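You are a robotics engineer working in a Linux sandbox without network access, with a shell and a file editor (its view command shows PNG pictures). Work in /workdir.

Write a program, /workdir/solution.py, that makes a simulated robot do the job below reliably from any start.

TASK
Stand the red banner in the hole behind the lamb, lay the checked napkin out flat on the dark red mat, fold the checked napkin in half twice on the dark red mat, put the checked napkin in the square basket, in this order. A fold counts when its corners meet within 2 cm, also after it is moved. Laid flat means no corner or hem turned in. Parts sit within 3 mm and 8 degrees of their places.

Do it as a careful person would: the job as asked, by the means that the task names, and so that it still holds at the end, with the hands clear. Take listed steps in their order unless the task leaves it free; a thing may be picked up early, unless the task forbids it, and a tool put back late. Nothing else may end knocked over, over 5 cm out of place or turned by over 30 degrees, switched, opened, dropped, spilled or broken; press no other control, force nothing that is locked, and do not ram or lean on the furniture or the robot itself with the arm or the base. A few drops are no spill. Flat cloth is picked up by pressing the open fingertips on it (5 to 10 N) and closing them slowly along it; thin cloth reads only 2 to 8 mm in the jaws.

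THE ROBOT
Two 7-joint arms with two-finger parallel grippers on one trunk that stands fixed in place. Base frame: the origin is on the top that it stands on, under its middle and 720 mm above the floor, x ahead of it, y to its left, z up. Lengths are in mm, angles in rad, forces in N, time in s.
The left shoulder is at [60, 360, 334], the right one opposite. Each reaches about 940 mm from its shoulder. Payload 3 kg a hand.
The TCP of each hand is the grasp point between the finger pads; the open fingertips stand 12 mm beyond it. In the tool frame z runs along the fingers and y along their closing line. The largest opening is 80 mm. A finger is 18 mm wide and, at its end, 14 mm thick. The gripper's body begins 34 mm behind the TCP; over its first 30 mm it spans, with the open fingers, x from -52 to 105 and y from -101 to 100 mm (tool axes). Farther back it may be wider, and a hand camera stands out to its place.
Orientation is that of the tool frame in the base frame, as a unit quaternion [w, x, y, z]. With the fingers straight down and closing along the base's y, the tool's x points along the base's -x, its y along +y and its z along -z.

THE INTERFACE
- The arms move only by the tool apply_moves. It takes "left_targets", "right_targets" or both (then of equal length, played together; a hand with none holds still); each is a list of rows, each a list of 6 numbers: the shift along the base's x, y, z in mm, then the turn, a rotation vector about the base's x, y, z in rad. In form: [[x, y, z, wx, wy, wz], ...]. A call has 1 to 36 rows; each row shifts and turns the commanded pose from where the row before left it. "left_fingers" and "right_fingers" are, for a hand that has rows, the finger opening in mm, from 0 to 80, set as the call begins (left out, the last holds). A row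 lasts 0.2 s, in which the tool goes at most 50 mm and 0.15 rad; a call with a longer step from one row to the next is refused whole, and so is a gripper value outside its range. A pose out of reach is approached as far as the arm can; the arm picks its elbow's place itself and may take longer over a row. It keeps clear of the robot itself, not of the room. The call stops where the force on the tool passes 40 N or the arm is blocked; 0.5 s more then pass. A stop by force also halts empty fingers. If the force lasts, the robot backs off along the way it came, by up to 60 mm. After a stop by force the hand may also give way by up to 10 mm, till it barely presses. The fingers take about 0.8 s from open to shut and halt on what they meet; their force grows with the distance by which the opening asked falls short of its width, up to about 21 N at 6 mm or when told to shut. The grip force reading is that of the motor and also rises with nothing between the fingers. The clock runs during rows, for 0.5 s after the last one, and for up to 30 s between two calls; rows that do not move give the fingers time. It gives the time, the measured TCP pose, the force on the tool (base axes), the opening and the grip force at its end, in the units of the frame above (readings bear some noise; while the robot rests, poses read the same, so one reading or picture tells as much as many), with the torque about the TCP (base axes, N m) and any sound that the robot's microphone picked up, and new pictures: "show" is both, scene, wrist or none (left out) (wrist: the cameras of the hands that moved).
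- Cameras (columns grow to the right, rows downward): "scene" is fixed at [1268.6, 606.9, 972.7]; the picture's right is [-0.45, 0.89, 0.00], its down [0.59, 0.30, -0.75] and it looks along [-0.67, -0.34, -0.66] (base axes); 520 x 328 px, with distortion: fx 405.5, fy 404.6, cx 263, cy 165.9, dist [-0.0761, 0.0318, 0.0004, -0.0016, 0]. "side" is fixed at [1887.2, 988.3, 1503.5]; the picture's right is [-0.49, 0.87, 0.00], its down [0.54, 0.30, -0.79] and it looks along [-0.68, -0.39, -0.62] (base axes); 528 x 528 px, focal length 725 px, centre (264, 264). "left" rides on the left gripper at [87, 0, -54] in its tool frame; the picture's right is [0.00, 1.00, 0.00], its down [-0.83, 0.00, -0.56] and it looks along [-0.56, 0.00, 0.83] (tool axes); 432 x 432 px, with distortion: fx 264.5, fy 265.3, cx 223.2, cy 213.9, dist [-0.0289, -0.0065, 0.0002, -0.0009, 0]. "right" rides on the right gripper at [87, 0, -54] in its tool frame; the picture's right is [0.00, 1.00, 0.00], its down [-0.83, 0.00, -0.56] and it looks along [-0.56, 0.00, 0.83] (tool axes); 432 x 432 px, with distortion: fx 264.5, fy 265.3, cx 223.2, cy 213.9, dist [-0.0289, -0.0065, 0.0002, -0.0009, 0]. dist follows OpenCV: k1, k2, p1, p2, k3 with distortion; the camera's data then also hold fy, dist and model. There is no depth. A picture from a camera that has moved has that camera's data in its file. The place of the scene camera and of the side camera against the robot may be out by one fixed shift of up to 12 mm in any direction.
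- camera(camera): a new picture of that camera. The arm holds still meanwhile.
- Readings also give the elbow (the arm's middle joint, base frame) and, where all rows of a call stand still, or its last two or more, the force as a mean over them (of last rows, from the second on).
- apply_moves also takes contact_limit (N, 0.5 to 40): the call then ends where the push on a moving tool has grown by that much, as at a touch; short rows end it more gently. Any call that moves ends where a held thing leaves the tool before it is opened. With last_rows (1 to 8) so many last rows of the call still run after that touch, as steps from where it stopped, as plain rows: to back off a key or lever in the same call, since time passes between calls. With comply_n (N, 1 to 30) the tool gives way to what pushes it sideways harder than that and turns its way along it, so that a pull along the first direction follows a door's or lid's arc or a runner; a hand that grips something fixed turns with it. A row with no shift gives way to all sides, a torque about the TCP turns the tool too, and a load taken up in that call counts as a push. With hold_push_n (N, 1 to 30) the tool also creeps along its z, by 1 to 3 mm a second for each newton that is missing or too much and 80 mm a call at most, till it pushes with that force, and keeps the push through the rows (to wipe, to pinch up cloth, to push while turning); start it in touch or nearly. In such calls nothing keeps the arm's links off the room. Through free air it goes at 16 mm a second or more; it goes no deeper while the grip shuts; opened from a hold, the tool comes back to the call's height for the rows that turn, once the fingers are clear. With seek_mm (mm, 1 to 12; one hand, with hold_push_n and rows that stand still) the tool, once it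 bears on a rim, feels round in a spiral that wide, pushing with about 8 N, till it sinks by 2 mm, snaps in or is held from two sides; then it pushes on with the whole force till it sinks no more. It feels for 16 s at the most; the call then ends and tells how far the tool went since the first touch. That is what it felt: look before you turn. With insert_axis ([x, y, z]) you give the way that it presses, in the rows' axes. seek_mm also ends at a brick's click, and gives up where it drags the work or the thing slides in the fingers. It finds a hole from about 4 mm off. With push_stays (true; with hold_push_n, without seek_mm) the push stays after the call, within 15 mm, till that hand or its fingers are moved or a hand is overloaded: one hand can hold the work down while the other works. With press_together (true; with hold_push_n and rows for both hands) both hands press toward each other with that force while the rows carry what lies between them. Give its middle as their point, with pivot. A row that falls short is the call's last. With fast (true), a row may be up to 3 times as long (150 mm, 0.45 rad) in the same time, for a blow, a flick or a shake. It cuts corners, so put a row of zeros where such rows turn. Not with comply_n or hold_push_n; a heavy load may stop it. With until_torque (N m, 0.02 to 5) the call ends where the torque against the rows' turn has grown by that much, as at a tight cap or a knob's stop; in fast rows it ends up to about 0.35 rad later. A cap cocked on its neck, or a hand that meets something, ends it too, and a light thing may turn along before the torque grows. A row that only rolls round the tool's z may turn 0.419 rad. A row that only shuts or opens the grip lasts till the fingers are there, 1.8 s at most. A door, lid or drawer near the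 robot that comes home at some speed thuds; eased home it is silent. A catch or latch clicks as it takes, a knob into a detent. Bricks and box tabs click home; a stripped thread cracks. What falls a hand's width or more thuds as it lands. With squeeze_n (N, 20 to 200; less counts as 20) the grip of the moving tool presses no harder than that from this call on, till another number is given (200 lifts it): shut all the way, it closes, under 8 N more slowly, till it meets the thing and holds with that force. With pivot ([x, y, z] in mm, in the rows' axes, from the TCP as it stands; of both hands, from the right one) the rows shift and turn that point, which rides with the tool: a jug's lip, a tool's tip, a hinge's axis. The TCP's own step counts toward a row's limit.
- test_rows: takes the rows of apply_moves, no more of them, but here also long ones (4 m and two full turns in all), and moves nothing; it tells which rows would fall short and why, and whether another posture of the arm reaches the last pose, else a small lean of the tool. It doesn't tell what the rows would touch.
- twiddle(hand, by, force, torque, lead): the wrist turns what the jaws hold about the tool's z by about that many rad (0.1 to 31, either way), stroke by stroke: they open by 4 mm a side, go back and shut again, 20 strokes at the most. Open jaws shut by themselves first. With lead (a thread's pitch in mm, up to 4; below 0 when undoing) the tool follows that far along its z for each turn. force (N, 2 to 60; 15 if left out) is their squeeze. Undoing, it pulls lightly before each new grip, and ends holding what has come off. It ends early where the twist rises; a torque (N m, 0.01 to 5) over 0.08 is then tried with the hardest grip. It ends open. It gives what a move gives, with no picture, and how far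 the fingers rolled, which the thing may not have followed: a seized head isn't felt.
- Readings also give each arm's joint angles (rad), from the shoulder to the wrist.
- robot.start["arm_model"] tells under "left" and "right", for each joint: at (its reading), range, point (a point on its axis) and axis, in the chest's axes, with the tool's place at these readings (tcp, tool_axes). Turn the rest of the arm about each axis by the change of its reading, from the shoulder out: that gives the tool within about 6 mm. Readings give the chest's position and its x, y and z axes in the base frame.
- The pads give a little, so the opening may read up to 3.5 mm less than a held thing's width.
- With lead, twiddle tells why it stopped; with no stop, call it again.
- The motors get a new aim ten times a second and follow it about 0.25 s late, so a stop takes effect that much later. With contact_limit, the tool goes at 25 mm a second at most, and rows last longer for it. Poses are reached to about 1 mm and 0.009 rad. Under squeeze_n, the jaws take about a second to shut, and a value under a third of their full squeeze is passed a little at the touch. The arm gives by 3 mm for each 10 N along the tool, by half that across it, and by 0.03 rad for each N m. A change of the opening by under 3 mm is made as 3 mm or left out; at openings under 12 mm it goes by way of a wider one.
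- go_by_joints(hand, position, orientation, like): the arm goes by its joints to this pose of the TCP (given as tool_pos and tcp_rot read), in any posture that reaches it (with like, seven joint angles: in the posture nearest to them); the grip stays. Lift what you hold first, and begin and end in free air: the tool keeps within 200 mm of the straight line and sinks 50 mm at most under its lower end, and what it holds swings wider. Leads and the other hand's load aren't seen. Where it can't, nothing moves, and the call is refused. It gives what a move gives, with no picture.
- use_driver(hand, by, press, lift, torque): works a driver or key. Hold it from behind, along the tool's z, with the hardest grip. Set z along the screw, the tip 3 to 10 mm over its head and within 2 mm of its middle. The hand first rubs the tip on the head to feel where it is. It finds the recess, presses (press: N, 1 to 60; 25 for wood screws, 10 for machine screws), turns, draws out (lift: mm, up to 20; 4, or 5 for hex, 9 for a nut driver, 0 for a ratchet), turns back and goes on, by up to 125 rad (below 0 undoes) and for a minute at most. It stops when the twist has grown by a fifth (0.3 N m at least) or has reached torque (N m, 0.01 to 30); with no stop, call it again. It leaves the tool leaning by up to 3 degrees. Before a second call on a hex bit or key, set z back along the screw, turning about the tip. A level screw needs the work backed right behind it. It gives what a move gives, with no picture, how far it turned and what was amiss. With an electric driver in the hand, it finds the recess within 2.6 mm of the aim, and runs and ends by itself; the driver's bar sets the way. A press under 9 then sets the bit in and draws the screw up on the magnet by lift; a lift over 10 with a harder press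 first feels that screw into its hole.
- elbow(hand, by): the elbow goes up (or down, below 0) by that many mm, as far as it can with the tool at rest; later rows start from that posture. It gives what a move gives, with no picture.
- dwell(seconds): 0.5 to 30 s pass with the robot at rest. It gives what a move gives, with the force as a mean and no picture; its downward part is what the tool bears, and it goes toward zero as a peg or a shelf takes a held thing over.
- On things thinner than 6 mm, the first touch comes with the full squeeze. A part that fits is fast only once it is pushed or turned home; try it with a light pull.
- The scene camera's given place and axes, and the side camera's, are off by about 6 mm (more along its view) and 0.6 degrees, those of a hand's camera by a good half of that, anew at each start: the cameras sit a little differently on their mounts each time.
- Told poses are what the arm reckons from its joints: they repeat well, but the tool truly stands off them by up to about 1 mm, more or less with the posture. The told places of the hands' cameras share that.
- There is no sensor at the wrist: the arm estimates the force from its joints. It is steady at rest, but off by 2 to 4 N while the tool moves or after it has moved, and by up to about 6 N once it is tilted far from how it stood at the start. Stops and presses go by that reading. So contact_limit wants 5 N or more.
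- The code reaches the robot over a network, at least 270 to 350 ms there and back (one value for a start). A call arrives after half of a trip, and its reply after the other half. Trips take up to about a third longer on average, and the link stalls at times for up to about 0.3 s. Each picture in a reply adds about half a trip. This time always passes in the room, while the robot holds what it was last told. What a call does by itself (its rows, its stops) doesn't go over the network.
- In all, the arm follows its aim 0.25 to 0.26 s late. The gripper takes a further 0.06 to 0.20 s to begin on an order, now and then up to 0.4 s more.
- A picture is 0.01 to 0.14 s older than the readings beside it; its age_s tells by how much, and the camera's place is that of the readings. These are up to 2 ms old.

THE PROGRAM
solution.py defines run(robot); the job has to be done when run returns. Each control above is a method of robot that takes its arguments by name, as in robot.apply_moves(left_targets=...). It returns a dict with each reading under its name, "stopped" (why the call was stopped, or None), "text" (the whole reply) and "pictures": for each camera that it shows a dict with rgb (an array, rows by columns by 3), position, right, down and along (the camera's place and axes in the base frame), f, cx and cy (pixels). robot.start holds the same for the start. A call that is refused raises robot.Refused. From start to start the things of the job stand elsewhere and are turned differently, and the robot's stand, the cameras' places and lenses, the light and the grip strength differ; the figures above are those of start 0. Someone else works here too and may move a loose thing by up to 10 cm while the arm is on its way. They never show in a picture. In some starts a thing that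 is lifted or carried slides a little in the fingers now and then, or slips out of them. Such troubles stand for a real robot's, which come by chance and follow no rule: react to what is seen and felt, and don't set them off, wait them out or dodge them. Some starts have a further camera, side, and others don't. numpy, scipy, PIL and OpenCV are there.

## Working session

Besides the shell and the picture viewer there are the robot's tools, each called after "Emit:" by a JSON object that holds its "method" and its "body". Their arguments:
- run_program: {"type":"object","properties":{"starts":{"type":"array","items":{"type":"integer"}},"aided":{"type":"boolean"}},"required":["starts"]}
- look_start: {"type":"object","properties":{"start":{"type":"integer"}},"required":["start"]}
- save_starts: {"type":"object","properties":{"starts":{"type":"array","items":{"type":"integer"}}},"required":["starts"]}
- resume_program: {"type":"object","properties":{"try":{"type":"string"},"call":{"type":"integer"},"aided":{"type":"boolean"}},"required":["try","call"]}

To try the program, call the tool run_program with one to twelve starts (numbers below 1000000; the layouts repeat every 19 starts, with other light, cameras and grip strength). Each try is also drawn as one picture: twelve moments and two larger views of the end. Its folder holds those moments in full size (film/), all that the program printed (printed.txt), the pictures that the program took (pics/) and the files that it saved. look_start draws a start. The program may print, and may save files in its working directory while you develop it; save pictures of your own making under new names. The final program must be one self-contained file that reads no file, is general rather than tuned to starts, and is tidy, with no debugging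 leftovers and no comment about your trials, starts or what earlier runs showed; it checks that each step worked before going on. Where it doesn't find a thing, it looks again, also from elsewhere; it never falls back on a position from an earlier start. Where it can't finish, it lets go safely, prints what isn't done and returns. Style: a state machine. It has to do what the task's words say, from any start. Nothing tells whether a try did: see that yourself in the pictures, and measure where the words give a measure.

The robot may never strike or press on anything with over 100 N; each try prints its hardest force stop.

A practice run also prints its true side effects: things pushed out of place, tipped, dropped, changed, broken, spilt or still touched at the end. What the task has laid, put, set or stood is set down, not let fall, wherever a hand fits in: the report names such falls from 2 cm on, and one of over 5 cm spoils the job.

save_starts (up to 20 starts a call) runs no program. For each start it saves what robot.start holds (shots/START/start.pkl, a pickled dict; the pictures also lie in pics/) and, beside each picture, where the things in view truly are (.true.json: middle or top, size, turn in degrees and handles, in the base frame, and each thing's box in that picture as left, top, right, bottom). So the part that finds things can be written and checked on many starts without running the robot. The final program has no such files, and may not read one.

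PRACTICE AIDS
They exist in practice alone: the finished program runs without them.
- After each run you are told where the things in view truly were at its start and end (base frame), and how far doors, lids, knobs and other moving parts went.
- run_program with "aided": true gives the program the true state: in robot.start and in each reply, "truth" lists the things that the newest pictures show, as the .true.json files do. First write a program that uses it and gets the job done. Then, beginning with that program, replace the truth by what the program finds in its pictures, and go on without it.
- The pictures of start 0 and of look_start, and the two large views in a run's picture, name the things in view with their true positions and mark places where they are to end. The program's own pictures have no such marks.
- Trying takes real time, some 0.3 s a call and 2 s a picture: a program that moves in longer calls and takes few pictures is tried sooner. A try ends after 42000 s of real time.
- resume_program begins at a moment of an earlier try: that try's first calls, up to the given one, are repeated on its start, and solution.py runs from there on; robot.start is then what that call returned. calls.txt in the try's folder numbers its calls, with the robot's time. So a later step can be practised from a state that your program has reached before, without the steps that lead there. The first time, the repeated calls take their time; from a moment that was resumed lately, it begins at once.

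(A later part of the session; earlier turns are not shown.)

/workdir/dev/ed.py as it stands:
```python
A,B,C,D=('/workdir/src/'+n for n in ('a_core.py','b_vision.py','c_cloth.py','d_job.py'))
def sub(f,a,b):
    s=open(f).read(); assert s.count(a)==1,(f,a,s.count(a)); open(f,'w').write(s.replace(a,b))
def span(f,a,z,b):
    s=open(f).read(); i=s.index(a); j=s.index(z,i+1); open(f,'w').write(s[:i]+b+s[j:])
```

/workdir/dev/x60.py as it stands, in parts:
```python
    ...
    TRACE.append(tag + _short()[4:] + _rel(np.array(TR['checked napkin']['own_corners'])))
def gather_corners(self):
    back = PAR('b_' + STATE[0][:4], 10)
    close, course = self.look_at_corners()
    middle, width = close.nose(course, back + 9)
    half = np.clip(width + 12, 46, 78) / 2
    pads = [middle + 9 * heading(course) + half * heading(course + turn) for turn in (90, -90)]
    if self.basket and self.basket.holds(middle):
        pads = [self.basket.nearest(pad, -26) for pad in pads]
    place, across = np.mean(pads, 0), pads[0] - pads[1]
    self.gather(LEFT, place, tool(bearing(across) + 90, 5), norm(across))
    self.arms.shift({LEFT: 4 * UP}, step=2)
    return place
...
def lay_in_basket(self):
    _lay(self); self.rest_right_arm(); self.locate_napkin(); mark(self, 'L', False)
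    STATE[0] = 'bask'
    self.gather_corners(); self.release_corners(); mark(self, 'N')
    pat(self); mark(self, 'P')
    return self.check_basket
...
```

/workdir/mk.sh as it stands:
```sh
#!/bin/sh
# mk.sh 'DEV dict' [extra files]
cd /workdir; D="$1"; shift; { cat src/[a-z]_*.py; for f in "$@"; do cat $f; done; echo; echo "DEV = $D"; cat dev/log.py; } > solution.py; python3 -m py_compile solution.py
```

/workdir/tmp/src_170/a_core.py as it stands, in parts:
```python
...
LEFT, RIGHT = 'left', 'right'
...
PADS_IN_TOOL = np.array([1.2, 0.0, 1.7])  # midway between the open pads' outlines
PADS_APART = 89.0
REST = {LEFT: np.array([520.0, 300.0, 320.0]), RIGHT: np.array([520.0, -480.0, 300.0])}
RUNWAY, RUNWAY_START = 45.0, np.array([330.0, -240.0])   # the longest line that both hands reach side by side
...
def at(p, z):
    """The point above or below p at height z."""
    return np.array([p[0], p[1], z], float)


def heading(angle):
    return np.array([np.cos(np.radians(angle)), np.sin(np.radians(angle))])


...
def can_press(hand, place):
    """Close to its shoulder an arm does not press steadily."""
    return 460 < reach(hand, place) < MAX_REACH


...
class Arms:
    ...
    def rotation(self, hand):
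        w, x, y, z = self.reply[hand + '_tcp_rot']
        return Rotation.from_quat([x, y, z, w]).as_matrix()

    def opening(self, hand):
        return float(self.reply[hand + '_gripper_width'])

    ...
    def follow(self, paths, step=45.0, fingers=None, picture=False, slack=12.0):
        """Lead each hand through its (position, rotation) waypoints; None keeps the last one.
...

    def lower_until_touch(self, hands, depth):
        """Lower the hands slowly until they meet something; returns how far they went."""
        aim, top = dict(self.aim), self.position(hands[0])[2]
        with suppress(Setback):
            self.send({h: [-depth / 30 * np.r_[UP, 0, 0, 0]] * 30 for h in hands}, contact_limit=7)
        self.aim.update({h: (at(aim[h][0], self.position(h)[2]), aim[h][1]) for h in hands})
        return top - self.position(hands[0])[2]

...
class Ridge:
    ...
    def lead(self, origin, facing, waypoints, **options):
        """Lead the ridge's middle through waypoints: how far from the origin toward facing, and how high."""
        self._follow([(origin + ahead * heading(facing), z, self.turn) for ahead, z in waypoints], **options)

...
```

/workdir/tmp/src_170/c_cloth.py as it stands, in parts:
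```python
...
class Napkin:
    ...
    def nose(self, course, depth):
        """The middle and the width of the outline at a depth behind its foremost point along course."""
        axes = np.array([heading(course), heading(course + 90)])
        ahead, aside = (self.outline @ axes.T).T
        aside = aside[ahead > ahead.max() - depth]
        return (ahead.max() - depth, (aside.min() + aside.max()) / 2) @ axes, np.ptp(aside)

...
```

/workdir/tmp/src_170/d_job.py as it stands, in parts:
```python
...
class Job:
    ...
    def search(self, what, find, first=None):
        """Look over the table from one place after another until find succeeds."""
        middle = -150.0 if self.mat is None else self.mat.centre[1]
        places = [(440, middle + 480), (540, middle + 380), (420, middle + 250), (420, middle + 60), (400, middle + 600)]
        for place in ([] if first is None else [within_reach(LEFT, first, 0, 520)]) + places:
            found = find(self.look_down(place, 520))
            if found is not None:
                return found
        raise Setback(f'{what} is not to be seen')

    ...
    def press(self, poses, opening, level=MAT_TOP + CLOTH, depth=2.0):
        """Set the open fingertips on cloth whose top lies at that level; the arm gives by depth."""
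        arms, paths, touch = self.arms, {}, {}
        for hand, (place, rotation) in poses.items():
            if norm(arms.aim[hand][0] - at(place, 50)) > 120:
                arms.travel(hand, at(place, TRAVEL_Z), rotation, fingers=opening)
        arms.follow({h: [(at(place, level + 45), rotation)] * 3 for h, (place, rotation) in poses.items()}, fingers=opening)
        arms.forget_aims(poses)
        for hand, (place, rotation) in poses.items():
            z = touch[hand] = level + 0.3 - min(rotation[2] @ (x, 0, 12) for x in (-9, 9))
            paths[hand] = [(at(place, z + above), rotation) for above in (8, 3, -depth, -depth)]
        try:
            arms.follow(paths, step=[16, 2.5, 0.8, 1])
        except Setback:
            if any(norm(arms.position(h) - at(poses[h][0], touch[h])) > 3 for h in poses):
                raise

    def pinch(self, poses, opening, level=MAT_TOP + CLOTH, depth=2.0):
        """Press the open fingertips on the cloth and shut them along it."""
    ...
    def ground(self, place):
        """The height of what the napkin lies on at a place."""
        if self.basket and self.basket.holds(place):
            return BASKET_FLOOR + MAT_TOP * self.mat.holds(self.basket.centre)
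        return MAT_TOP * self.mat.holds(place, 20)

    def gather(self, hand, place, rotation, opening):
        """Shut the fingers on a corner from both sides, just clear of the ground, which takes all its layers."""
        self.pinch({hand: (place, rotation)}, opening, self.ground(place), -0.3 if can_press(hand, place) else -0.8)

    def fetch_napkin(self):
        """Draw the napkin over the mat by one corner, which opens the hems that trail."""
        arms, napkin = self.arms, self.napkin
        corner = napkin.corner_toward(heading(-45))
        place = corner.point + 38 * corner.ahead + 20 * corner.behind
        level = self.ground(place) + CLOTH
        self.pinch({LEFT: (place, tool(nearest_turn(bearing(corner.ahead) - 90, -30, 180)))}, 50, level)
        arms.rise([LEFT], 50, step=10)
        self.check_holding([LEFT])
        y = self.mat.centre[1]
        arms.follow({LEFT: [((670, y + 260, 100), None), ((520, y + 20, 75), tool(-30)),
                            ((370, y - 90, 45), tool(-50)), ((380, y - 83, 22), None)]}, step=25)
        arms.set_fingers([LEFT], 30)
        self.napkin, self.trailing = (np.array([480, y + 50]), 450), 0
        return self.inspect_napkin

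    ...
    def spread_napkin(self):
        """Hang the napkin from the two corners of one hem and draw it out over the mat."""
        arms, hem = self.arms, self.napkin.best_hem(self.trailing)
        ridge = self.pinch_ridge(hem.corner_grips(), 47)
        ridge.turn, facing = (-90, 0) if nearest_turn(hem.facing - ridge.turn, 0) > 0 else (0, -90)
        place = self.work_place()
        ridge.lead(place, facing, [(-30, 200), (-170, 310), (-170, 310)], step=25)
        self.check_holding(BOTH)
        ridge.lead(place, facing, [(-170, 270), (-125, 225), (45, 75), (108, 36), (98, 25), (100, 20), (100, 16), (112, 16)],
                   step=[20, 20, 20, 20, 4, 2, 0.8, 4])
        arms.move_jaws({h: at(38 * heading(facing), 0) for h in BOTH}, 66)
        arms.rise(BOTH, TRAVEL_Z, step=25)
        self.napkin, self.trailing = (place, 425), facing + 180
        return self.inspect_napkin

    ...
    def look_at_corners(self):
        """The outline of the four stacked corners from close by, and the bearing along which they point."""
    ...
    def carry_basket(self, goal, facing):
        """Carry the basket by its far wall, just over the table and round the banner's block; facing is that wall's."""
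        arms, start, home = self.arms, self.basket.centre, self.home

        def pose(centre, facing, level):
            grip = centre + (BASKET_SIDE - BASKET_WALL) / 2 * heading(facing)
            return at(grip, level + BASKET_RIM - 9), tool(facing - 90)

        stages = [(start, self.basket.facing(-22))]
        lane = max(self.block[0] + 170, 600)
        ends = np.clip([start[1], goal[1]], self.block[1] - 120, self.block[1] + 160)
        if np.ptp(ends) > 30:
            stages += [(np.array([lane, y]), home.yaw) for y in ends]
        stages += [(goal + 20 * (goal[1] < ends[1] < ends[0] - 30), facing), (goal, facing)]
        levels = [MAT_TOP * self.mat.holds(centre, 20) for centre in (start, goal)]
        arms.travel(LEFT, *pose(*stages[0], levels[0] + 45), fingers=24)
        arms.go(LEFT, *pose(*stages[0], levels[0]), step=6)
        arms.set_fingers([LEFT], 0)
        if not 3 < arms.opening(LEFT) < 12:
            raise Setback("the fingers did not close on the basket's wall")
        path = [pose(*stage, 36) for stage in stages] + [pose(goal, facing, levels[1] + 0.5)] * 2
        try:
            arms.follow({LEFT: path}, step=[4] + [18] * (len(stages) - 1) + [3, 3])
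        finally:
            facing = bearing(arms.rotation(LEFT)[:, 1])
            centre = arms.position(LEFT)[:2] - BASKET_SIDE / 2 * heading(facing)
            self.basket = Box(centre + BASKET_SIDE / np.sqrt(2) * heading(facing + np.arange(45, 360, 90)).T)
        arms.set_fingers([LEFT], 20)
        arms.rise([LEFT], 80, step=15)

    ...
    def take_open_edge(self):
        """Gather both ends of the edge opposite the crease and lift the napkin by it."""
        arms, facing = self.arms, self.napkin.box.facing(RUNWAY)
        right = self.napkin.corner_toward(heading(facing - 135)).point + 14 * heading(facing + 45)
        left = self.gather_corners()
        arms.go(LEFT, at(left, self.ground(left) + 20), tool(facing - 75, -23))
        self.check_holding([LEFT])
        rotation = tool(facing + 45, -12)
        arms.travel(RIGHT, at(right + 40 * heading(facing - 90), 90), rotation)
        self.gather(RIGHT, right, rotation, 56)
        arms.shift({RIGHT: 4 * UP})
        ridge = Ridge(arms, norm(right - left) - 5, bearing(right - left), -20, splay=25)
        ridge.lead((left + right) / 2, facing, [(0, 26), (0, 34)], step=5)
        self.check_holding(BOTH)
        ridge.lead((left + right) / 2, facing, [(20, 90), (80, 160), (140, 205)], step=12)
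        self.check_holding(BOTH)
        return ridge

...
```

```bash
cd /workdir/dev; cat > e42.py <<'E'
from ed import *
sub(A,'''    def lower_until_touch(self, hands, depth):
        """Lower the hands slowly until they meet something; returns how far they went."""''','''    def lower_until_touch(self, hands, depth, force=7):
        """Lower the hands slowly until they meet something; returns how far they went."""''')
sub(A,'contact_limit=7','contact_limit=force')
span(D,'    def gather(self','    def fetch_napkin','''    def gather(self, hand, place, rotation, opening):
        """Shut the fingers on a corner from both sides, just clear of the ground, which takes all its layers."""
        clearance = 0.3 if can_press(hand, place) else 0.5
        for deeper in (0, 0.4, 0.8):
            self.pinch({hand: (place, rotation)}, opening, self.ground(place), deeper - clearance)
            if self.arms.opening(hand) > 1.45:
                break

''')
sub(D,'''    def gather_corners(self):
        """Shut the left hand on the tips of the four corners and lift them just off the ground."""
        close, course = self.look_at_corners()
        middle, width = close.nose(course, 19)''','''    def gather_corners(self, inset):
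        """Shut the left hand on the four corners, that far in from their tips, and lift them just off the ground."""
        close, course = self.look_at_corners()
        middle, width = close.nose(course, inset + FINGER_WIDTH / 2)''')
sub(D,'''pads = [middle + 9 * heading(course) + half''','''pads = [middle + FINGER_WIDTH / 2 * heading(course) + half''')
sub(D,'''        self.gather_corners()
''','''        self.gather_corners(9)
''')
sub(D,'left = self.gather_corners()','left = self.gather_corners(6)')
sub(D,'''min(rotation[2] @ (x, 0, 12) for x in (-9, 9))''','''min(rotation[2] @ (side * FINGER_WIDTH / 2, 0, FINGERTIP) for side in (-1, 1))''')
sub(D,'''            z = touch[hand] = level + 0.3 - min(rotation[2] @ (side * FINGER_WIDTH / 2, 0, FINGERTIP) for side in (-1, 1))
''','''            lowest = min(rotation[2] @ (side * FINGER_WIDTH / 2, 0, FINGERTIP) for side in (-1, 1))
            z = touch[hand] = level + 0.3 - lowest
''')
sub(A,'PADS_APART = 89.0\n','PADS_APART, FINGER_WIDTH, FINGERTIP = 89.0, 18.0, 12.0\n')
sub(D,'''        path = [pose(*stage, 36) for stage in stages] + [pose(goal, facing, levels[1] + 0.5)] * 2
        try:
            arms.follow({LEFT: path}, step=[4] + [18] * (len(stages) - 1) + [3, 3])
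''','''        try:
            arms.follow({LEFT: [pose(*stage, 36) for stage in stages]}, step=[4] + [18] * (len(stages) - 1))
            arms.lower_until_touch([LEFT], 35.5 - levels[1], force=14)
''')
sub(D,'''        places = [(440, middle + 480), (540, middle + 380), (420, middle + 250), (420, middle + 60), (400, middle + 600)]
''','''        places = [(x, middle + y) for x, y in ((440, 480), (540, 380), (420, 250), (420, 60), (400, 600))]
''')
sub(D,'''        arms.follow({h: [(at(place, level + 45), rotation)] * 3 for h, (place, rotation) in poses.items()}, fingers=opening)
''','''        hover = {hand: [(at(place, level + 45), rotation)] * 3 for hand, (place, rotation) in poses.items()}
        arms.follow(hover, fingers=opening)
''')
sub(D,'''        ridge.lead(place, facing, [(-170, 270), (-125, 225), (45, 75), (108, 36), (98, 25), (100, 20), (100, 16), (112, 16)],
                   step=[20, 20, 20, 20, 4, 2, 0.8, 4])
''','''        descent = (-170, 270), (-125, 225), (45, 75), (108, 36), (98, 25), (100, 20), (100, 16), (112, 16)
        ridge.lead(place, facing, descent, step=[20, 20, 20, 20, 4, 2, 0.8, 4])
''')
E
PYTHONPATH=. python3 e42.py; cd ..; awk 'length>120{print FILENAME":"FNR}' src/*.py; ./mk.sh "{'stop':{'shake_out_napkin':1,'open_napkin':1,'spread_napkin':3,'lay_in_basket':3}}"
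```

```text
(no output)
```

Emit:
{"method": "run_program", "body": {"starts": [296,297,298,299,300,301,302,303,304,310], "aided": true}}

```text
start 296: the program ran to its end; ended at 438 s after 140 calls; force stops 0; side effects: none; picture: runs/173_start296/film.png
truly, at the start (base frame, mm): plaster lamb middle [214.0, 226.0, 40.0], turned 154.0 degrees; easter banner middle [355.0, 222.0, 73.0], turned -94.0 degrees; checked napkin middle [599.0, 322.0, 11.0], its own corners [[504.0, 440.0, 1.0], [507.0, 224.0, 1.0], [690.0, 192.0, 1.0], [683.0, 427.0, 1.0]], 48% lying open; dark red mat top [414.0, -150.0, 4.0], turned -90.0 degrees; square basket top [361.0, 413.0, 5.0], turned -90.0 degrees; square basket middle [361.0, 413.0, 15.0], turned -90.0 degrees; white egg middle [546.0, 742.0, 71.0], turned 0.0 degrees; dye bowl middle [290.0, 750.0, 80.0], turned 0.0 degrees; white egg middle [494.0, 794.0, 71.0], turned 0.0 degrees; banner block middle [357.0, 249.0, 12.0], turned -94.0 degrees; dark red mat middle [414.0, -150.0, 2.0], turned -90.0 degrees; boiled egg tray middle [520.0, 820.0, 50.0], turned 90.0 degrees; white egg middle [546.0, 846.0, 71.0], turned 0.0 degrees
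truly, at the end (base frame, mm): plaster lamb middle [214.0, 226.0, 40.0], turned 154.0 degrees; easter banner middle [276.0, 189.0, 71.0], turned -39.0 degrees; checked napkin middle [356.0, 405.0, 13.0], its own corners [[287.0, 344.0, 13.0], [288.0, 334.0, 12.0], [292.0, 337.0, 7.0], [296.0, 340.0, 8.0]], 25% lying open; dark red mat top [414.0, -150.0, 4.0], turned -90.0 degrees; square basket top [362.0, 413.0, 5.0], turned -90.0 degrees; small t-shirt middle [369.0, -584.0, 52.0], its own corners (two of the hem, then the upper outer ends) [[479.0, -559.0, 55.0], [476.0, -634.0, 49.0], [397.0, -651.0, 51.0], [400.0, -521.0, 52.0]], the middle of its top edge [480.0, -582.0, 51.0], 29% lying open; folded t-shirt middle [376.0, -582.0, 31.0], turned -89.0 degrees; folded t-shirt middle [387.0, -589.0, 10.0], turned -91.0 degrees; banner block middle [357.0, 248.0, 12.0], turned -94.0 degrees; square basket middle [362.0, 413.0, 15.0], turned -90.0 degrees
The job is done.
seek plan Ul [0.48] fetc [0.74] spre [1.00] fold [0.52/5,9] fold [0.27/26(-9,-18,0)(-17,-20,0)(-12,-21,2)] nip_ [0.25/11 g9] brin lay_ Ur [0.25/11 g6] [0.25/11] retu [0.25/11(-4,-9,-5)(-7,-5,-6)(-10,-1,-1)] t=437 real 653

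start 297: the program ran to its end; ended at 456 s after 139 calls; force stops 0; side effects: none; picture: runs/173_start297/film.png
truly, at the start (base frame, mm): plaster lamb middle [257.0, 237.0, 40.0], turned 166.0 degrees; easter banner middle [459.0, 201.0, 73.0], turned -88.0 degrees; checked napkin middle [599.0, 322.0, 11.0], its own corners [[504.0, 440.0, 1.0], [507.0, 224.0, 1.0], [690.0, 192.0, 1.0], [683.0, 427.0, 1.0]], 48% lying open; dark red mat top [417.0, -155.0, 4.0], turned -90.0 degrees; square basket top [361.0, 413.0, 5.0], turned -90.0 degrees; banner block middle [457.0, 228.0, 12.0], turned -87.0 degrees; square basket middle [361.0, 413.0, 15.0], turned -90.0 degrees; dark red mat middle [417.0, -155.0, 2.0], turned -90.0 degrees; white egg middle [546.0, 742.0, 71.0], turned 0.0 degrees; dye bowl middle [290.0, 750.0, 80.0], turned 0.0 degrees; white egg middle [494.0, 794.0, 71.0], turned 0.0 degrees
truly, at the end (base frame, mm): plaster lamb middle [257.0, 238.0, 40.0], turned 166.0 degrees; easter banner middle [324.0, 213.0, 71.0], turned -32.0 degrees; checked napkin middle [367.0, 405.0, 11.0], its own corners [[299.0, 340.0, 11.0], [293.0, 341.0, 15.0], [300.0, 332.0, 12.0], [301.0, 334.0, 6.0]], 27% lying open; dark red mat top [417.0, -155.0, 4.0], turned -90.0 degrees; square basket top [365.0, 409.0, 5.0], turned -90.0 degrees; small t-shirt middle [369.0, -584.0, 52.0], its own corners (two of the hem, then the upper outer ends) [[479.0, -559.0, 55.0], [476.0, -634.0, 49.0], [397.0, -651.0, 51.0], [400.0, -521.0, 52.0]], the middle of its top edge [480.0, -582.0, 51.0], 29% lying open; folded t-shirt middle [376.0, -582.0, 31.0], turned -89.0 degrees; banner block middle [457.0, 229.0, 12.0], turned -87.0 degrees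; folded t-shirt middle [387.0, -589.0, 10.0], turned -91.0 degrees; square basket middle [365.0, 409.0, 15.0], turned -90.0 degrees
The job is done.
seek plan [0.48] fetc [0.74] spre [1.00] fold [0.52/9,15] fold [0.28/21(-7,-3,0)(-15,-13,0)(-4,-16,13)] nip_ [0.27/17 g9] brin lay_ Ur [0.26/16 g9] [0.26/16] retu [0.27/14(-6,-2,-5)(-8,-1,1)(1,6,4)] t=455 real 677

start 298: the program ran to its end; ended at 487 s after 151 calls; force stops 1, the hardest at 40 N; side effects: none; picture: runs/173_start298/film.png
truly, at the start (base frame, mm): plaster lamb middle [285.0, 226.0, 40.0], turned -171.0 degrees; easter banner middle [445.0, 206.0, 73.0], turned -69.0 degrees; checked napkin middle [599.0, 322.0, 11.0], its own corners [[504.0, 440.0, 1.0], [507.0, 224.0, 1.0], [690.0, 192.0, 1.0], [683.0, 427.0, 1.0]], 48% lying open; dark red mat top [447.0, -157.0, 4.0], turned -90.0 degrees; square basket top [361.0, 413.0, 5.0], turned -90.0 degrees; square basket middle [361.0, 413.0, 15.0], turned -90.0 degrees; banner block middle [435.0, 232.0, 12.0], turned -69.0 degrees; white egg middle [546.0, 742.0, 71.0], turned 0.0 degrees; dark red mat middle [447.0, -157.0, 2.0], turned -90.0 degrees; white egg middle [494.0, 794.0, 71.0], turned 0.0 degrees; dye bowl middle [290.0, 750.0, 80.0], turned 0.0 degrees; boiled egg tray middle [520.0, 820.0, 50.0], turned 90.0 degrees
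truly, at the end (base frame, mm): plaster lamb middle [286.0, 227.0, 40.0], turned -171.0 degrees; easter banner middle [355.0, 222.0, 71.0], turned -25.0 degrees; checked napkin middle [352.0, 406.0, 12.0], its own corners [[277.0, 350.0, 6.0], [288.0, 335.0, 21.0], [288.0, 333.0, 15.0], [290.0, 335.0, 6.0]], 25% lying open; dark red mat top [447.0, -157.0, 4.0], turned -90.0 degrees; square basket top [360.0, 411.0, 5.0], turned -90.0 degrees; small t-shirt middle [369.0, -584.0, 52.0], its own corners (two of the hem, then the upper outer ends) [[479.0, -559.0, 55.0], [476.0, -634.0, 49.0], [397.0, -651.0, 51.0], [400.0, -521.0, 52.0]], the middle of its top edge [480.0, -582.0, 51.0], 29% lying open; folded t-shirt middle [376.0, -582.0, 31.0], turned -89.0 degrees; banner block middle [435.0, 231.0, 12.0], turned -69.0 degrees; folded t-shirt middle [387.0, -589.0, 10.0], turned -91.0 degrees; square basket middle [360.0, 411.0, 15.0], turned -90.0 degrees; dark red mat middle [447.0, -157.0, 2.0], turned -90.0 degrees
bring_basket: stopped in row 11 (left hand): the held thing left the tool
lay_in_basket: stopped in row 2 (left hand): the force on the tool passed its limit at 40 N (the readings are from after the stop)
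The job is done.
seek plan [0.48] fetc [0.74] spre [1.00] fold [0.53/5,9] fold Ur [0.27/20(-9,-18,0)(-12,-13,2)(-6,-17,4)] nip_ [0.27/15 g13] brin brin lay_ Ul [0.25/24] retu [0.25/24(-15,-13,0)(-17,-11,9)(-15,-11,15)] t=487 real 700

start 299: the program ran to its end; ended at 444 s after 137 calls; force stops 0; side effects: none; picture: runs/173_start299/film.png
truly, at the start (base frame, mm): plaster lamb middle [251.0, 217.0, 40.0], turned -159.0 degrees; easter banner middle [406.0, 202.0, 73.0], turned -100.0 degrees; checked napkin middle [599.0, 322.0, 11.0], its own corners [[504.0, 440.0, 1.0], [507.0, 224.0, 1.0], [690.0, 192.0, 1.0], [683.0, 427.0, 1.0]], 48% lying open; dark red mat top [420.0, -154.0, 4.0], turned -91.0 degrees; square basket top [361.0, 413.0, 5.0], turned -90.0 degrees; square basket middle [361.0, 413.0, 15.0], turned -90.0 degrees; white egg middle [546.0, 742.0, 71.0], turned 0.0 degrees; dye bowl middle [290.0, 750.0, 80.0], turned 0.0 degrees; white egg middle [494.0, 794.0, 71.0], turned 0.0 degrees; banner block middle [411.0, 229.0, 12.0], turned -100.0 degrees; boiled egg tray middle [520.0, 820.0, 50.0], turned 90.0 degrees; dark red mat middle [420.0, -154.0, 2.0], turned -91.0 degrees; white egg middle [546.0, 846.0, 71.0], turned 0.0 degrees
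truly, at the end (base frame, mm): plaster lamb middle [251.0, 217.0, 40.0], turned -159.0 degrees; easter banner middle [314.0, 216.0, 71.0], turned -38.0 degrees; checked napkin middle [353.0, 403.0, 13.0], its own corners [[286.0, 339.0, 14.0], [282.0, 333.0, 15.0], [288.0, 329.0, 8.0], [294.0, 337.0, 9.0]], 26% lying open; dark red mat top [420.0, -154.0, 4.0], turned -91.0 degrees; square basket top [360.0, 411.0, 5.0], turned -90.0 degrees; small t-shirt middle [369.0, -584.0, 52.0], its own corners (two of the hem, then the upper outer ends) [[479.0, -559.0, 55.0], [476.0, -634.0, 49.0], [397.0, -651.0, 51.0], [400.0, -521.0, 52.0]], the middle of its top edge [480.0, -582.0, 51.0], 29% lying open; folded t-shirt middle [376.0, -582.0, 31.0], turned -89.0 degrees; banner block middle [408.0, 228.0, 12.0], turned -98.0 degrees; folded t-shirt middle [387.0, -589.0, 10.0], turned -91.0 degrees; square basket middle [360.0, 411.0, 15.0], turned -90.0 degrees
The job is done.
seek plan [0.48] fetc [0.75] spre [1.00] fold [0.53/6,10] fold [0.27/18(-5,-16,0)(-11,-14,0)(-4,-17,2)] nip_ [0.27/13 g7] brin lay_ Ur [0.26/13 g9] [0.26/13] retu [0.26/14(-2,-8,-5)(-10,-2,-6)(-6,4,1)] t=444 real 667

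start 300: the program ran to its end; ended at 438 s after 136 calls; force stops 1, the hardest at 40 N; side effects: none; picture: runs/173_start300/film.png
truly, at the start (base frame, mm): plaster lamb middle [286.0, 211.0, 40.0], turned -159.0 degrees; easter banner middle [460.0, 209.0, 73.0], turned -105.0 degrees; checked napkin middle [599.0, 322.0, 11.0], its own corners [[504.0, 440.0, 1.0], [507.0, 224.0, 1.0], [690.0, 192.0, 1.0], [683.0, 427.0, 1.0]], 48% lying open; dark red mat top [432.0, -155.0, 4.0], turned -90.0 degrees; square basket top [361.0, 413.0, 5.0], turned -90.0 degrees; square basket middle [361.0, 413.0, 15.0], turned -90.0 degrees; banner block middle [467.0, 235.0, 12.0], turned -105.0 degrees; dark red mat middle [432.0, -155.0, 2.0], turned -90.0 degrees; white egg middle [546.0, 742.0, 71.0], turned 0.0 degrees; white egg middle [494.0, 794.0, 71.0], turned 0.0 degrees; dye bowl middle [290.0, 750.0, 80.0], turned 0.0 degrees; boiled egg tray middle [520.0, 820.0, 50.0], turned 90.0 degrees
truly, at the end (base frame, mm): plaster lamb middle [286.0, 211.0, 40.0], turned -160.0 degrees; easter banner middle [352.0, 215.0, 71.0], turned -25.0 degrees; checked napkin middle [353.0, 412.0, 16.0], its own corners [[302.0, 340.0, 9.0], [294.0, 331.0, 6.0], [300.0, 331.0, 6.0], [314.0, 338.0, 6.0]], 25% lying open; dark red mat top [432.0, -155.0, 4.0], turned -90.0 degrees; square basket top [362.0, 411.0, 5.0], turned -90.0 degrees; small t-shirt middle [369.0, -584.0, 52.0], its own corners (two of the hem, then the upper outer ends) [[479.0, -559.0, 55.0], [476.0, -634.0, 49.0], [397.0, -651.0, 51.0], [400.0, -521.0, 52.0]], the middle of its top edge [480.0, -582.0, 51.0], 29% lying open; banner block middle [467.0, 235.0, 12.0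], turned -105.0 degrees; folded t-shirt middle [376.0, -582.0, 31.0], turned -89.0 degrees; folded t-shirt middle [387.0, -589.0, 10.0], turned -91.0 degrees; square basket middle [362.0, 411.0, 15.0], turned -90.0 degrees
lay_in_basket: stopped in row 19 (left hand): the force on the tool passed its limit at 40 N (the readings are from after the stop)
The job is done.
seek plan [0.48] fetc [0.75] spre [1.00] fold [0.52/5,9] fold [0.27/20(-7,-14,0)(-13,-15,0)(-8,-13,2)] nip_ [0.26/14 g6] brin lay_ Ul Ur [0.25/21] retu [0.25/21(-2,-12,-3)(-9,2,-3)(-9,8,-3)] t=437 real 635

start 301: the program ran to its end; ended at 455 s after 140 calls; force stops 0; side effects: none; picture: runs/173_start301/film.png
truly, at the start (base frame, mm): plaster lamb middle [229.0, 228.0, 40.0], turned -163.0 degrees; easter banner middle [341.0, 224.0, 73.0], turned -95.0 degrees; checked napkin middle [599.0, 322.0, 11.0], its own corners [[504.0, 440.0, 1.0], [507.0, 224.0, 1.0], [690.0, 192.0, 1.0], [683.0, 427.0, 1.0]], 48% lying open; dark red mat top [404.0, -149.0, 4.0], turned -91.0 degrees; square basket top [361.0, 413.0, 5.0], turned -90.0 degrees; square basket middle [361.0, 413.0, 15.0], turned -90.0 degrees; white egg middle [546.0, 742.0, 71.0], turned 0.0 degrees; dark red mat middle [404.0, -149.0, 2.0], turned -91.0 degrees; dye bowl middle [290.0, 750.0, 80.0], turned 0.0 degrees; white egg middle [494.0, 794.0, 71.0], turned 0.0 degrees; banner block middle [343.0, 251.0, 12.0], turned -95.0 degrees; boiled egg tray middle [520.0, 820.0, 50.0], turned 90.0 degrees
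truly, at the end (base frame, mm): plaster lamb middle [229.0, 228.0, 40.0], turned -163.0 degrees; easter banner middle [294.0, 227.0, 71.0], turned -33.0 degrees; checked napkin middle [354.0, 410.0, 13.0], its own corners [[290.0, 346.0, 12.0], [297.0, 335.0, 13.0], [297.0, 336.0, 7.0], [300.0, 342.0, 6.0]], 24% lying open; dark red mat top [404.0, -149.0, 4.0], turned -91.0 degrees; square basket top [363.0, 413.0, 5.0], turned -90.0 degrees; small t-shirt middle [369.0, -584.0, 52.0], its own corners (two of the hem, then the upper outer ends) [[479.0, -559.0, 55.0], [476.0, -634.0, 49.0], [397.0, -651.0, 51.0], [400.0, -521.0, 52.0]], the middle of its top edge [480.0, -582.0, 51.0], 29% lying open; folded t-shirt middle [376.0, -582.0, 31.0], turned -89.0 degrees; folded t-shirt middle [387.0, -589.0, 10.0], turned -91.0 degrees; banner block middle [342.0, 251.0, 12.0], turned -94.0 degrees; square basket middle [363.0, 413.0, 15.0], turned -90.0 degrees
The job is done.
seek plan Ul [0.48] fetc [0.74] spre [1.00] fold [0.52/6,10] fold [0.27/23(-8,-13,0)(-16,-17,1)(-10,-20,3)] nip_ [0.26/10 g9] brin lay_ Ur [0.24/13 g12] [0.24/13] retu [0.24/13(-4,-10,-6)(-10,-7,-5)(-11,-7,1)] t=455 real 648

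start 302: the program ran to its end; ended at 500 s after 149 calls; force stops 1, the hardest at 40 N; side effects: none; picture: runs/173_start302/film.png
truly, at the start (base frame, mm): plaster lamb middle [267.0, 217.0, 40.0], turned -179.0 degrees; easter banner middle [392.0, 206.0, 73.0], turned -73.0 degrees; checked napkin middle [599.0, 322.0, 11.0], its own corners [[504.0, 440.0, 1.0], [507.0, 224.0, 1.0], [690.0, 192.0, 1.0], [683.0, 427.0, 1.0]], 48% lying open; dark red mat top [424.0, -152.0, 4.0], turned -92.0 degrees; square basket top [361.0, 413.0, 5.0], turned -90.0 degrees; square basket middle [361.0, 413.0, 15.0], turned -90.0 degrees; banner block middle [383.0, 232.0, 12.0], turned -73.0 degrees; dark red mat middle [424.0, -152.0, 2.0], turned -92.0 degrees; dye bowl middle [290.0, 750.0, 80.0], turned 0.0 degrees
truly, at the end (base frame, mm): plaster lamb middle [267.0, 217.0, 40.0], turned -179.0 degrees; easter banner middle [336.0, 203.0, 71.0], turned -28.0 degrees; checked napkin middle [362.0, 405.0, 13.0], its own corners [[290.0, 345.0, 7.0], [297.0, 332.0, 7.0], [305.0, 332.0, 6.0], [301.0, 332.0, 6.0]], 26% lying open; dark red mat top [424.0, -152.0, 4.0], turned -92.0 degrees; square basket top [360.0, 414.0, 5.0], turned -90.0 degrees; small t-shirt middle [369.0, -584.0, 52.0], its own corners (two of the hem, then the upper outer ends) [[479.0, -559.0, 55.0], [476.0, -634.0, 49.0], [397.0, -651.0, 51.0], [400.0, -521.0, 52.0]], the middle of its top edge [480.0, -582.0, 51.0], 29% lying open; folded t-shirt middle [376.0, -582.0, 31.0], turned -89.0 degrees; folded t-shirt middle [387.0, -589.0, 10.0], turned -91.0 degrees; banner block middle [383.0, 231.0, 12.0], turned -73.0 degrees; square basket middle [360.0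, 414.0, 15.0], turned -90.0 degrees
lay_in_basket: stopped in row 18 (left hand): the force on the tool passed its limit at 40 N (the readings are from after the stop)
The job is done.
seek plan [0.48] fetc [0.74] spre [0.98] smoo [1.00] fold [0.52/6,11] fold [0.28/34(-8,-14,0)(-18,-28,1)(-13,-22,2)] nip_ [0.26/18 g11] brin lay_ Ul Ul Ur Ul [0.26/18] retu Ul [0.26/20(-13,-11,-1)(-13,-15,-1)(-13,-7,0)] t=500 real 734

start 303: the program ran to its end; ended at 447 s after 138 calls; force stops 0; side effects: none; picture: runs/173_start303/film.png
truly, at the start (base frame, mm): plaster lamb middle [271.0, 226.0, 40.0], turned 153.0 degrees; easter banner middle [408.0, 218.0, 73.0], turned -81.0 degrees; checked napkin middle [599.0, 322.0, 11.0], its own corners [[504.0, 440.0, 1.0], [507.0, 224.0, 1.0], [690.0, 192.0, 1.0], [683.0, 427.0, 1.0]], 48% lying open; dark red mat top [406.0, -148.0, 4.0], turned -91.0 degrees; square basket top [361.0, 413.0, 5.0], turned -90.0 degrees; white egg middle [546.0, 742.0, 71.0], turned 0.0 degrees; square basket middle [361.0, 413.0, 15.0], turned -90.0 degrees; white egg middle [494.0, 794.0, 71.0], turned 0.0 degrees; dye bowl middle [290.0, 750.0, 80.0], turned 0.0 degrees; dark red mat middle [406.0, -148.0, 2.0], turned -91.0 degrees; banner block middle [404.0, 245.0, 12.0], turned -81.0 degrees; boiled egg tray middle [520.0, 820.0, 50.0], turned 90.0 degrees; white egg middle [546.0, 846.0, 71.0], turned 0.0 degrees; white egg middle [494.0, 898.0, 71.0], turned 0.0 degrees
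truly, at the end (base frame, mm): plaster lamb middle [270.0, 226.0, 40.0], turned 153.0 degrees; easter banner middle [333.0, 191.0, 71.0], turned -33.0 degrees; checked napkin middle [350.0, 417.0, 14.0], its own corners [[291.0, 345.0, 11.0], [288.0, 342.0, 20.0], [300.0, 335.0, 16.0], [298.0, 338.0, 6.0]], 25% lying open; dark red mat top [406.0, -148.0, 4.0], turned -91.0 degrees; square basket top [361.0, 414.0, 5.0], turned -90.0 degrees; small t-shirt middle [369.0, -584.0, 52.0], its own corners (two of the hem, then the upper outer ends) [[479.0, -559.0, 55.0], [476.0, -634.0, 49.0], [397.0, -651.0, 51.0], [400.0, -521.0, 52.0]], the middle of its top edge [480.0, -582.0, 51.0], 29% lying open; folded t-shirt middle [376.0, -582.0, 31.0], turned -89.0 degrees; banner block middle [404.0, 245.0, 12.0], turned -81.0 degrees; folded t-shirt middle [387.0, -589.0, 10.0], turned -91.0 degrees; square basket middle [361.0, 414.0, 15.0], turned -90.0 degrees
The job is done.
seek plan [0.48] fetc [0.74] spre [1.00] fold [0.52/11,14] fold Ur [0.28/16(-3,-3,0)(-7,-14,2)(1,-11,12)] nip_ [0.28/15 g8] brin lay_ [0.26/17 g10] [0.26/17] retu [0.25/18(-7,-7,-5)(-10,-9,5)(-3,3,9)] t=446 real 660

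start 304: the program ran to its end; ended at 483 s after 148 calls; force stops 1, the hardest at 40 N; side effects: none; picture: runs/173_start304/film.png
truly, at the start (base frame, mm): plaster lamb middle [226.0, 230.0, 40.0], turned 152.0 degrees; easter banner middle [435.0, 214.0, 73.0], turned -84.0 degrees; checked napkin middle [599.0, 322.0, 11.0], its own corners [[504.0, 440.0, 1.0], [507.0, 224.0, 1.0], [690.0, 192.0, 1.0], [683.0, 427.0, 1.0]], 48% lying open; dark red mat top [447.0, -151.0, 4.0], turned -90.0 degrees; square basket top [361.0, 413.0, 5.0], turned -90.0 degrees; square basket middle [361.0, 413.0, 15.0], turned -90.0 degrees; banner block middle [432.0, 241.0, 12.0], turned -84.0 degrees; white egg middle [546.0, 742.0, 71.0], turned 0.0 degrees; dye bowl middle [290.0, 750.0, 80.0], turned 0.0 degrees; white egg middle [494.0, 794.0, 71.0], turned 0.0 degrees; dark red mat middle [447.0, -151.0, 2.0], turned -90.0 degrees; boiled egg tray middle [520.0, 820.0, 50.0], turned 90.0 degrees
truly, at the end (base frame, mm): plaster lamb middle [226.0, 231.0, 40.0], turned 152.0 degrees; easter banner middle [287.0, 193.0, 71.0], turned -39.0 degrees; checked napkin middle [352.0, 411.0, 10.0], its own corners [[281.0, 344.0, 7.0], [288.0, 336.0, 10.0], [291.0, 339.0, 11.0], [289.0, 340.0, 7.0]], 26% lying open; dark red mat top [447.0, -151.0, 4.0], turned -90.0 degrees; square basket top [360.0, 412.0, 5.0], turned -90.0 degrees; small t-shirt middle [369.0, -584.0, 52.0], its own corners (two of the hem, then the upper outer ends) [[479.0, -559.0, 55.0], [476.0, -634.0, 49.0], [397.0, -651.0, 51.0], [400.0, -521.0, 52.0]], the middle of its top edge [480.0, -582.0, 51.0], 29% lying open; folded t-shirt middle [376.0, -582.0,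 31.0], turned -89.0 degrees; banner block middle [430.0, 241.0, 12.0], turned -83.0 degrees; folded t-shirt middle [387.0, -589.0, 10.0], turned -91.0 degrees; square basket middle [360.0, 412.0, 15.0], turned -90.0 degrees; dark red mat middle [447.0, -151.0, 2.0], turned -90.0 degrees
lay_in_basket: stopped in row 2 (left hand): the force on the tool passed its limit at 40 N (the readings are from after the stop)
The job is done.
seek plan [0.48] fetc [0.74] spre [0.96] smoo [1.00] fold [0.51/4,10] fold [0.29/25(-5,-9,1)(-12,-22,1)(-8,-20,2)] nip_ [0.27/8 g6] brin lay_ Ul Ur [0.26/11] retu [0.26/12(-4,-8,0)(-5,-10,4)(-8,-7,3)] t=483 real 686

start 310: the program ran to its end; ended at 462 s after 143 calls; force stops 0; side effects: none; picture: runs/173_start310/film.png
truly, at the start (base frame, mm): plaster lamb middle [268.0, 437.0, 40.0], turned 177.0 degrees; easter banner middle [476.0, 413.0, 73.0], turned -57.0 degrees; checked napkin middle [599.0, 522.0, 11.0], its own corners [[504.0, 640.0, 1.0], [507.0, 424.0, 1.0], [690.0, 392.0, 1.0], [683.0, 627.0, 1.0]], 48% lying open; dark red mat top [394.0, 46.0, 4.0], turned -91.0 degrees; square basket top [361.0, 613.0, 5.0], turned -90.0 degrees; banner block middle [462.0, 436.0, 12.0], turned -57.0 degrees; square basket middle [361.0, 613.0, 15.0], turned -90.0 degrees; dark red mat middle [394.0, 46.0, 2.0], turned -91.0 degrees
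truly, at the end (base frame, mm): plaster lamb middle [269.0, 437.0, 40.0], turned 177.0 degrees; easter banner middle [340.0, 440.0, 71.0], turned 14.0 degrees; checked napkin middle [358.0, 607.0, 14.0], its own corners [[285.0, 546.0, 11.0], [291.0, 537.0, 22.0], [290.0, 540.0, 9.0], [293.0, 546.0, 9.0]], 24% lying open; dark red mat top [394.0, 46.0, 4.0], turned -91.0 degrees; square basket top [361.0, 614.0, 5.0], turned -90.0 degrees; small t-shirt middle [369.0, -384.0, 52.0], its own corners (two of the hem, then the upper outer ends) [[479.0, -359.0, 55.0], [476.0, -435.0, 49.0], [397.0, -451.0, 51.0], [400.0, -322.0, 52.0]], the middle of its top edge [480.0, -383.0, 51.0], 29% lying open; folded t-shirt middle [376.0, -382.0, 31.0], turned -89.0 degrees; folded t-shirt middle [387.0, -389.0, 10.0], turned -91.0 degrees; banner block middle [462.0, 435.0, 12.0], turned -57.0 degrees; dark red mat middle [394.0, 46.0, 2.0], turned -91.0 degrees
The job is done.
seek plan [0.48] fetc [0.74] spre [1.00] fold [0.53/5,9] fold Ul [0.27/17(-6,-16,0)(-13,-11,1)(-7,-13,3)] nip_ Ul [0.26/11 g6] Ul brin lay_ Ur [0.24/17 g9] [0.24/17] retu [0.24/16(0,-8,-2)(-6,-5,-2)(-9,-6,11)] t=462 real 733
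```

```bash
cd /workdir; for d in 173_start298 173_start300 173_start302 173_start304 171_start292 171_start294; do echo $d; grep -B5 -A4 "passed its limit" runs/$d/log.txt | cut -c1-170; done
```

```text
173_start298
  #124 t403 l [560.9, 76.5, 114.8] F[1, 0, 0] w2.3 j-0.3 | r [654.6, -11.7, 116.3] F[0, 0, 0] w2.1 j0.3 
  #125 t408 l [512.8, 26.0, 23.6] F[-2, 0, 3] w2.3 j-0.2 | r [605.4, -62.3, 24.2] F[0, 0, 1] w2.1 j0.3 
  #126 t409 r [605.4, -62.3, 24.1] F[0, 0, 0] w23.9 j0.3 
  #127 t411 r [605.5, -62.0, 100.2] F[0, -1, 1] w23.9 j0.3 
  #128 t412 r [662.7, -118.4, 150.6] F[0, -1, -2] w23.9 j0.3 
  #129 t413 l [512.7, 26.4, 23.7] F[-1, -1, -1] w2.3 j-0.2 stopped in row 2 (left hand): the force on the tool passed its limit at 40 N (the readings are from after the s
  #130 t419 l [512.7, 26.4, 23.7] F[-1, 0, -2] w30.4 j-0.2 | r [662.5, -117.9, 150.3] F[0, -1, -3] w29.9 j0.3 
  #131 t420 l [512.3, 26.4, 90.1] F[2, -1, 0] w30.4 j-0.4 
  #132 t422 l [512.4, 26.3, 89.9] F[2, -1, 0] w80.1 j-0.4 | r [662.6, -118.1, 150.3] F[1, 0, -1] w80.1 j0.3 
  #133 t424 l [513.3, 26.2, 200.9] F[2, -2, 1] w80.1 j-0.7 | r [662.4, -117.7, 200.3] F[-1, 0, -2] w80.1 j0.3 
173_start300
  #108 t338 r [456.9, -222.5, 19.4] F[-2, 2, 1] w2.0 j-0.3 
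  #109 t339 r [456.7, -222.3, 22.4] F[-2, 2, 0] w2.0 j-0.3 
  #110 t341 l [362.4, -135.2, 32.9] F[-1, 1, -2] w2.3 j-0.5 | r [456.2, -221.7, 34.1] F[-1, 1, -3] w2.0 j-0.3 
  #111 t346 l [459.2, -34.0, 203.5] F[-2, 0, 0] w2.3 j-0.7 | r [553.4, -120.5, 205.5] F[-2, 1, -1] w2.0 j-0.5 
  #112 t354 l [559.4, 79.5, 114.7] F[0, 1, 0] w2.3 j-0.4 | r [653.4, -8.4, 115.9] F[-1, 2, -1] w2.0 j-0.3 
  #113 t359 l [511.3, 28.6, 23.9] F[-1, 1, 1] w2.3 j-0.2 | r [604.9, -60.1, 26.0] F[-1, 2, -1] w2.0 j-0.3 stopped in row 19 (left hand): the force on the tool passed its 
  #114 t365 l [511.3, 28.6, 23.9] F[-1, 1, 0] w30.4 j-0.2 | r [604.9, -60.1, 25.9] F[-1, 2, -1] w30.0 j-0.3 
  #115 t367 l [512.3, 28.4, 89.9] F[0, 1, 1] w30.4 j-0.4 | r [604.9, -60.3, 89.8] F[-1, 1, 0] w30.0 j-0.3 
  #116 t370 l [511.2, 28.8, 89.9] F[0, 1, 1] w79.5 j-0.4 | r [604.9, -60.3, 89.6] F[-1, 1, 0] w79.9 j-0.3 
  #117 t371 l [510.7, 29.2, 199.9] F[0, 1, 0] w79.5 j-0.9 | r [604.6, -60.1, 199.5] F[0, 0, -3] w79.9 j-0.4 
173_start302
  #116 t389 r [449.5, -215.9, 19.6] F[-1, 2, 3] w2.2 j-0.3 
  #117 t390 r [448.9, -215.5, 22.8] F[-1, 1, 2] w2.2 j-0.3 
  #118 t392 l [362.8, -125.8, 33.1] F[2, 0, 2] w2.5 j-0.4 | r [448.8, -214.4, 34.8] F[-1, 2, 1] w2.0 j-0.3 
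  #119 t397 l [464.8, -30.4, 204.2] F[-2, -1, 1] w2.5 j-0.8 | r [550.4, -118.7, 205.6] F[-2, 1, 2] w2.0 j-0.4 
  #120 t406 l [560.0, 68.0, 110.4] F[2, 0, 3] w2.5 j-0.4 | r [648.8, -18.7, 111.7] F[1, 1, 3] w2.0 j-0.3 
  #121 t410 l [514.2, 22.1, 24.1] F[0, -2, 2] w2.5 j-0.2 | r [603.9, -64.2, 25.9] F[0, 2, 4] w2.0 j-0.3 stopped in row 18 (left hand): the force on the tool passed its li
  #122 t416 l [514.1, 22.1, 24.1] F[0, -2, 2] w30.5 j-0.2 | r [603.9, -64.2, 26.0] F[0, 1, 3] w30.0 j-0.3 
  #123 t418 l [514.1, 22.4, 89.7] F[1, -1, 1] w30.5 j-0.4 | r [604.2, -64.2, 90.0] F[0, 1, 2] w30.0 j-0.3 
  #124 t420 l [514.0, 22.3, 89.8] F[1, -1, 1] w79.9 j-0.4 | r [603.7, -64.2, 90.9] F[1, 0, 1] w80.0 j-0.3 
  #125 t422 l [513.8, 22.1, 200.0] F[0, -1, 1] w79.9 j-0.9 | r [603.9, -64.1, 200.9] F[0, 1, 0] w80.0 j-0.4 
173_start304
  #120 t402 l [561.5, 80.8, 115.6] F[0, 2, 0] w2.3 j-0.4 | r [658.6, -14.8, 117.0] F[2, 0, 1] w1.6 j-0.3 
  #121 t406 l [511.1, 31.2, 23.7] F[0, 1, 2] w2.3 j-0.2 | r [608.5, -64.8, 25.5] F[1, -1, 3] w1.6 j-0.2 
  #122 t408 r [608.3, -64.8, 23.9] F[1, 0, 1] w23.8 j-0.2 
  #123 t409 r [608.3, -65.1, 100.8] F[0, 0, 1] w23.8 j-0.3 
  #124 t411 r [664.5, -121.4, 150.1] F[1, 0, 0] w23.8 j-0.3 
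  #125 t412 l [510.7, 30.8, 26.5] F[0, -1, 4] w2.3 j-0.2 stopped in row 2 (left hand): the force on the tool passed its limit at 40 N (the readings are from after the sto
  #126 t413 l [511.0, 31.2, 23.8] F[-1, 1, 2] w29.6 j-0.2 | r [664.5, -121.1, 150.0] F[1, 0, 0] w29.6 j-0.3 
  #127 t414 l [510.6, 31.2, 88.1] F[0, 1, 0] w29.6 j-0.4 
  #128 t416 l [510.7, 31.1, 87.6] F[0, 1, 0] w79.6 j-0.4 | r [664.6, -121.2, 150.0] F[1, 0, 0] w80.0 j-0.3 
  #129 t418 l [511.3, 31.5, 197.7] F[0, 0, 0] w79.6 j-0.9 | r [664.5, -120.6, 200.4] F[1, -1, 0] w80.0 j-0.4 
171_start292
  #107 t337 r [448.9, -228.3, 18.5] F[1, 2, 5] w1.8 j-0.4 
  #108 t338 r [449.0, -228.6, 22.6] F[1, 2, 4] w1.8 j-0.4 
  #109 t340 l [357.6, -121.8, 33.0] F[1, 0, -1] w2.6 j-0.4 | r [448.0, -227.6, 33.8] F[0, 0, 1] w1.8 j-0.4 
  #110 t345 l [459.6, -24.8, 204.7] F[-1, 0, -1] w2.6 j-0.5 | r [549.5, -130.3, 205.3] F[2, -2, 1] w1.8 j-0.5 
  #111 t353 l [566.1, 73.9, 115.0] F[2, 1, -1] w2.6 j-0.3 | r [661.8, -26.1, 116.2] F[1, 0, 3] w1.8 j-0.4 
  #112 t358 l [514.9, 24.4, 23.4] F[-1, 2, 3] w2.6 j-0.2 | r [610.7, -75.1, 23.7] F[1, 0, 3] w1.8 j-0.3 stopped in row 19 (left hand): the force on the tool passed its li
  #113 t359 l [514.8, 24.4, 23.4] F[-1, 2, 2] w29.6 j-0.2 | r [610.7, -75.0, 23.8] F[1, 0, 3] w29.8 j-0.3 
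  #114 t360 l [514.3, 25.1, 90.1] F[1, 0, -1] w29.6 j-0.3 | r [610.7, -75.8, 90.2] F[2, 1, 1] w29.8 j-0.4 
  #115 t362 l [514.3, 24.8, 90.1] F[0, 0, 0] w79.8 j-0.3 | r [610.5, -74.9, 91.0] F[2, 0, 1] w80.0 j-0.4 
  #116 t364 l [514.8, 24.7, 200.7] F[1, 0, -1] w79.8 j-0.8 | r [610.5, -75.2, 201.1] F[0, 0, 1] w80.0 j-0.5 
171_start294
  #130 t418 r [454.3, -189.6, 18.6] F[-2, 1, 0] w2.0 j-0.2 
  #131 t419 r [454.4, -189.1, 23.0] F[-1, 2, -2] w2.0 j-0.2 
  #132 t421 l [367.7, -97.6, 32.8] F[0, -1, 0] w3.1 j-0.4 | r [453.3, -187.9, 34.0] F[-1, 1, -2] w1.7 j-0.2 
  #133 t426 l [468.8, -0.6, 203.4] F[-1, 0, 0] w3.1 j-0.6 | r [554.7, -90.7, 205.3] F[-1, 0, 0] w1.7 j-0.4 
  #134 t434 l [566.1, 100.8, 109.9] F[0, 0, 1] w3.1 j-0.3 | r [653.8, 10.5, 111.5] F[-1, 1, -1] w1.7 j-0.3 
  #135 t439 l [519.7, 56.5, 24.1] F[0, 1, 1] w3.1 j-0.1 | r [606.9, -34.3, 25.1] F[0, 1, 1] w1.7 j-0.2 stopped in row 18 (left hand): the force on the tool passed its lim
  #136 t440 l [519.7, 56.5, 24.2] F[0, 1, 1] w29.9 j-0.1 | r [606.9, -34.2, 25.0] F[0, 0, 0] w29.9 j-0.2 
  #137 t442 l [518.5, 56.4, 90.8] F[0, 0, -1] w29.9 j-0.3 | r [606.3, -34.4, 90.8] F[-2, 2, -2] w29.9 j-0.2 
  #138 t444 l [518.9, 56.2, 90.3] F[1, 0, -1] w79.6 j-0.3 | r [606.4, -34.1, 90.3] F[-1, 1, -2] w79.9 j-0.2 
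  #139 t445 l [519.0, 57.0, 200.3] F[-2, 0, -1] w79.6 j-0.9 | r [606.6, -34.9, 200.8] F[-2, 1, -1] w79.9 j-0.3 
```

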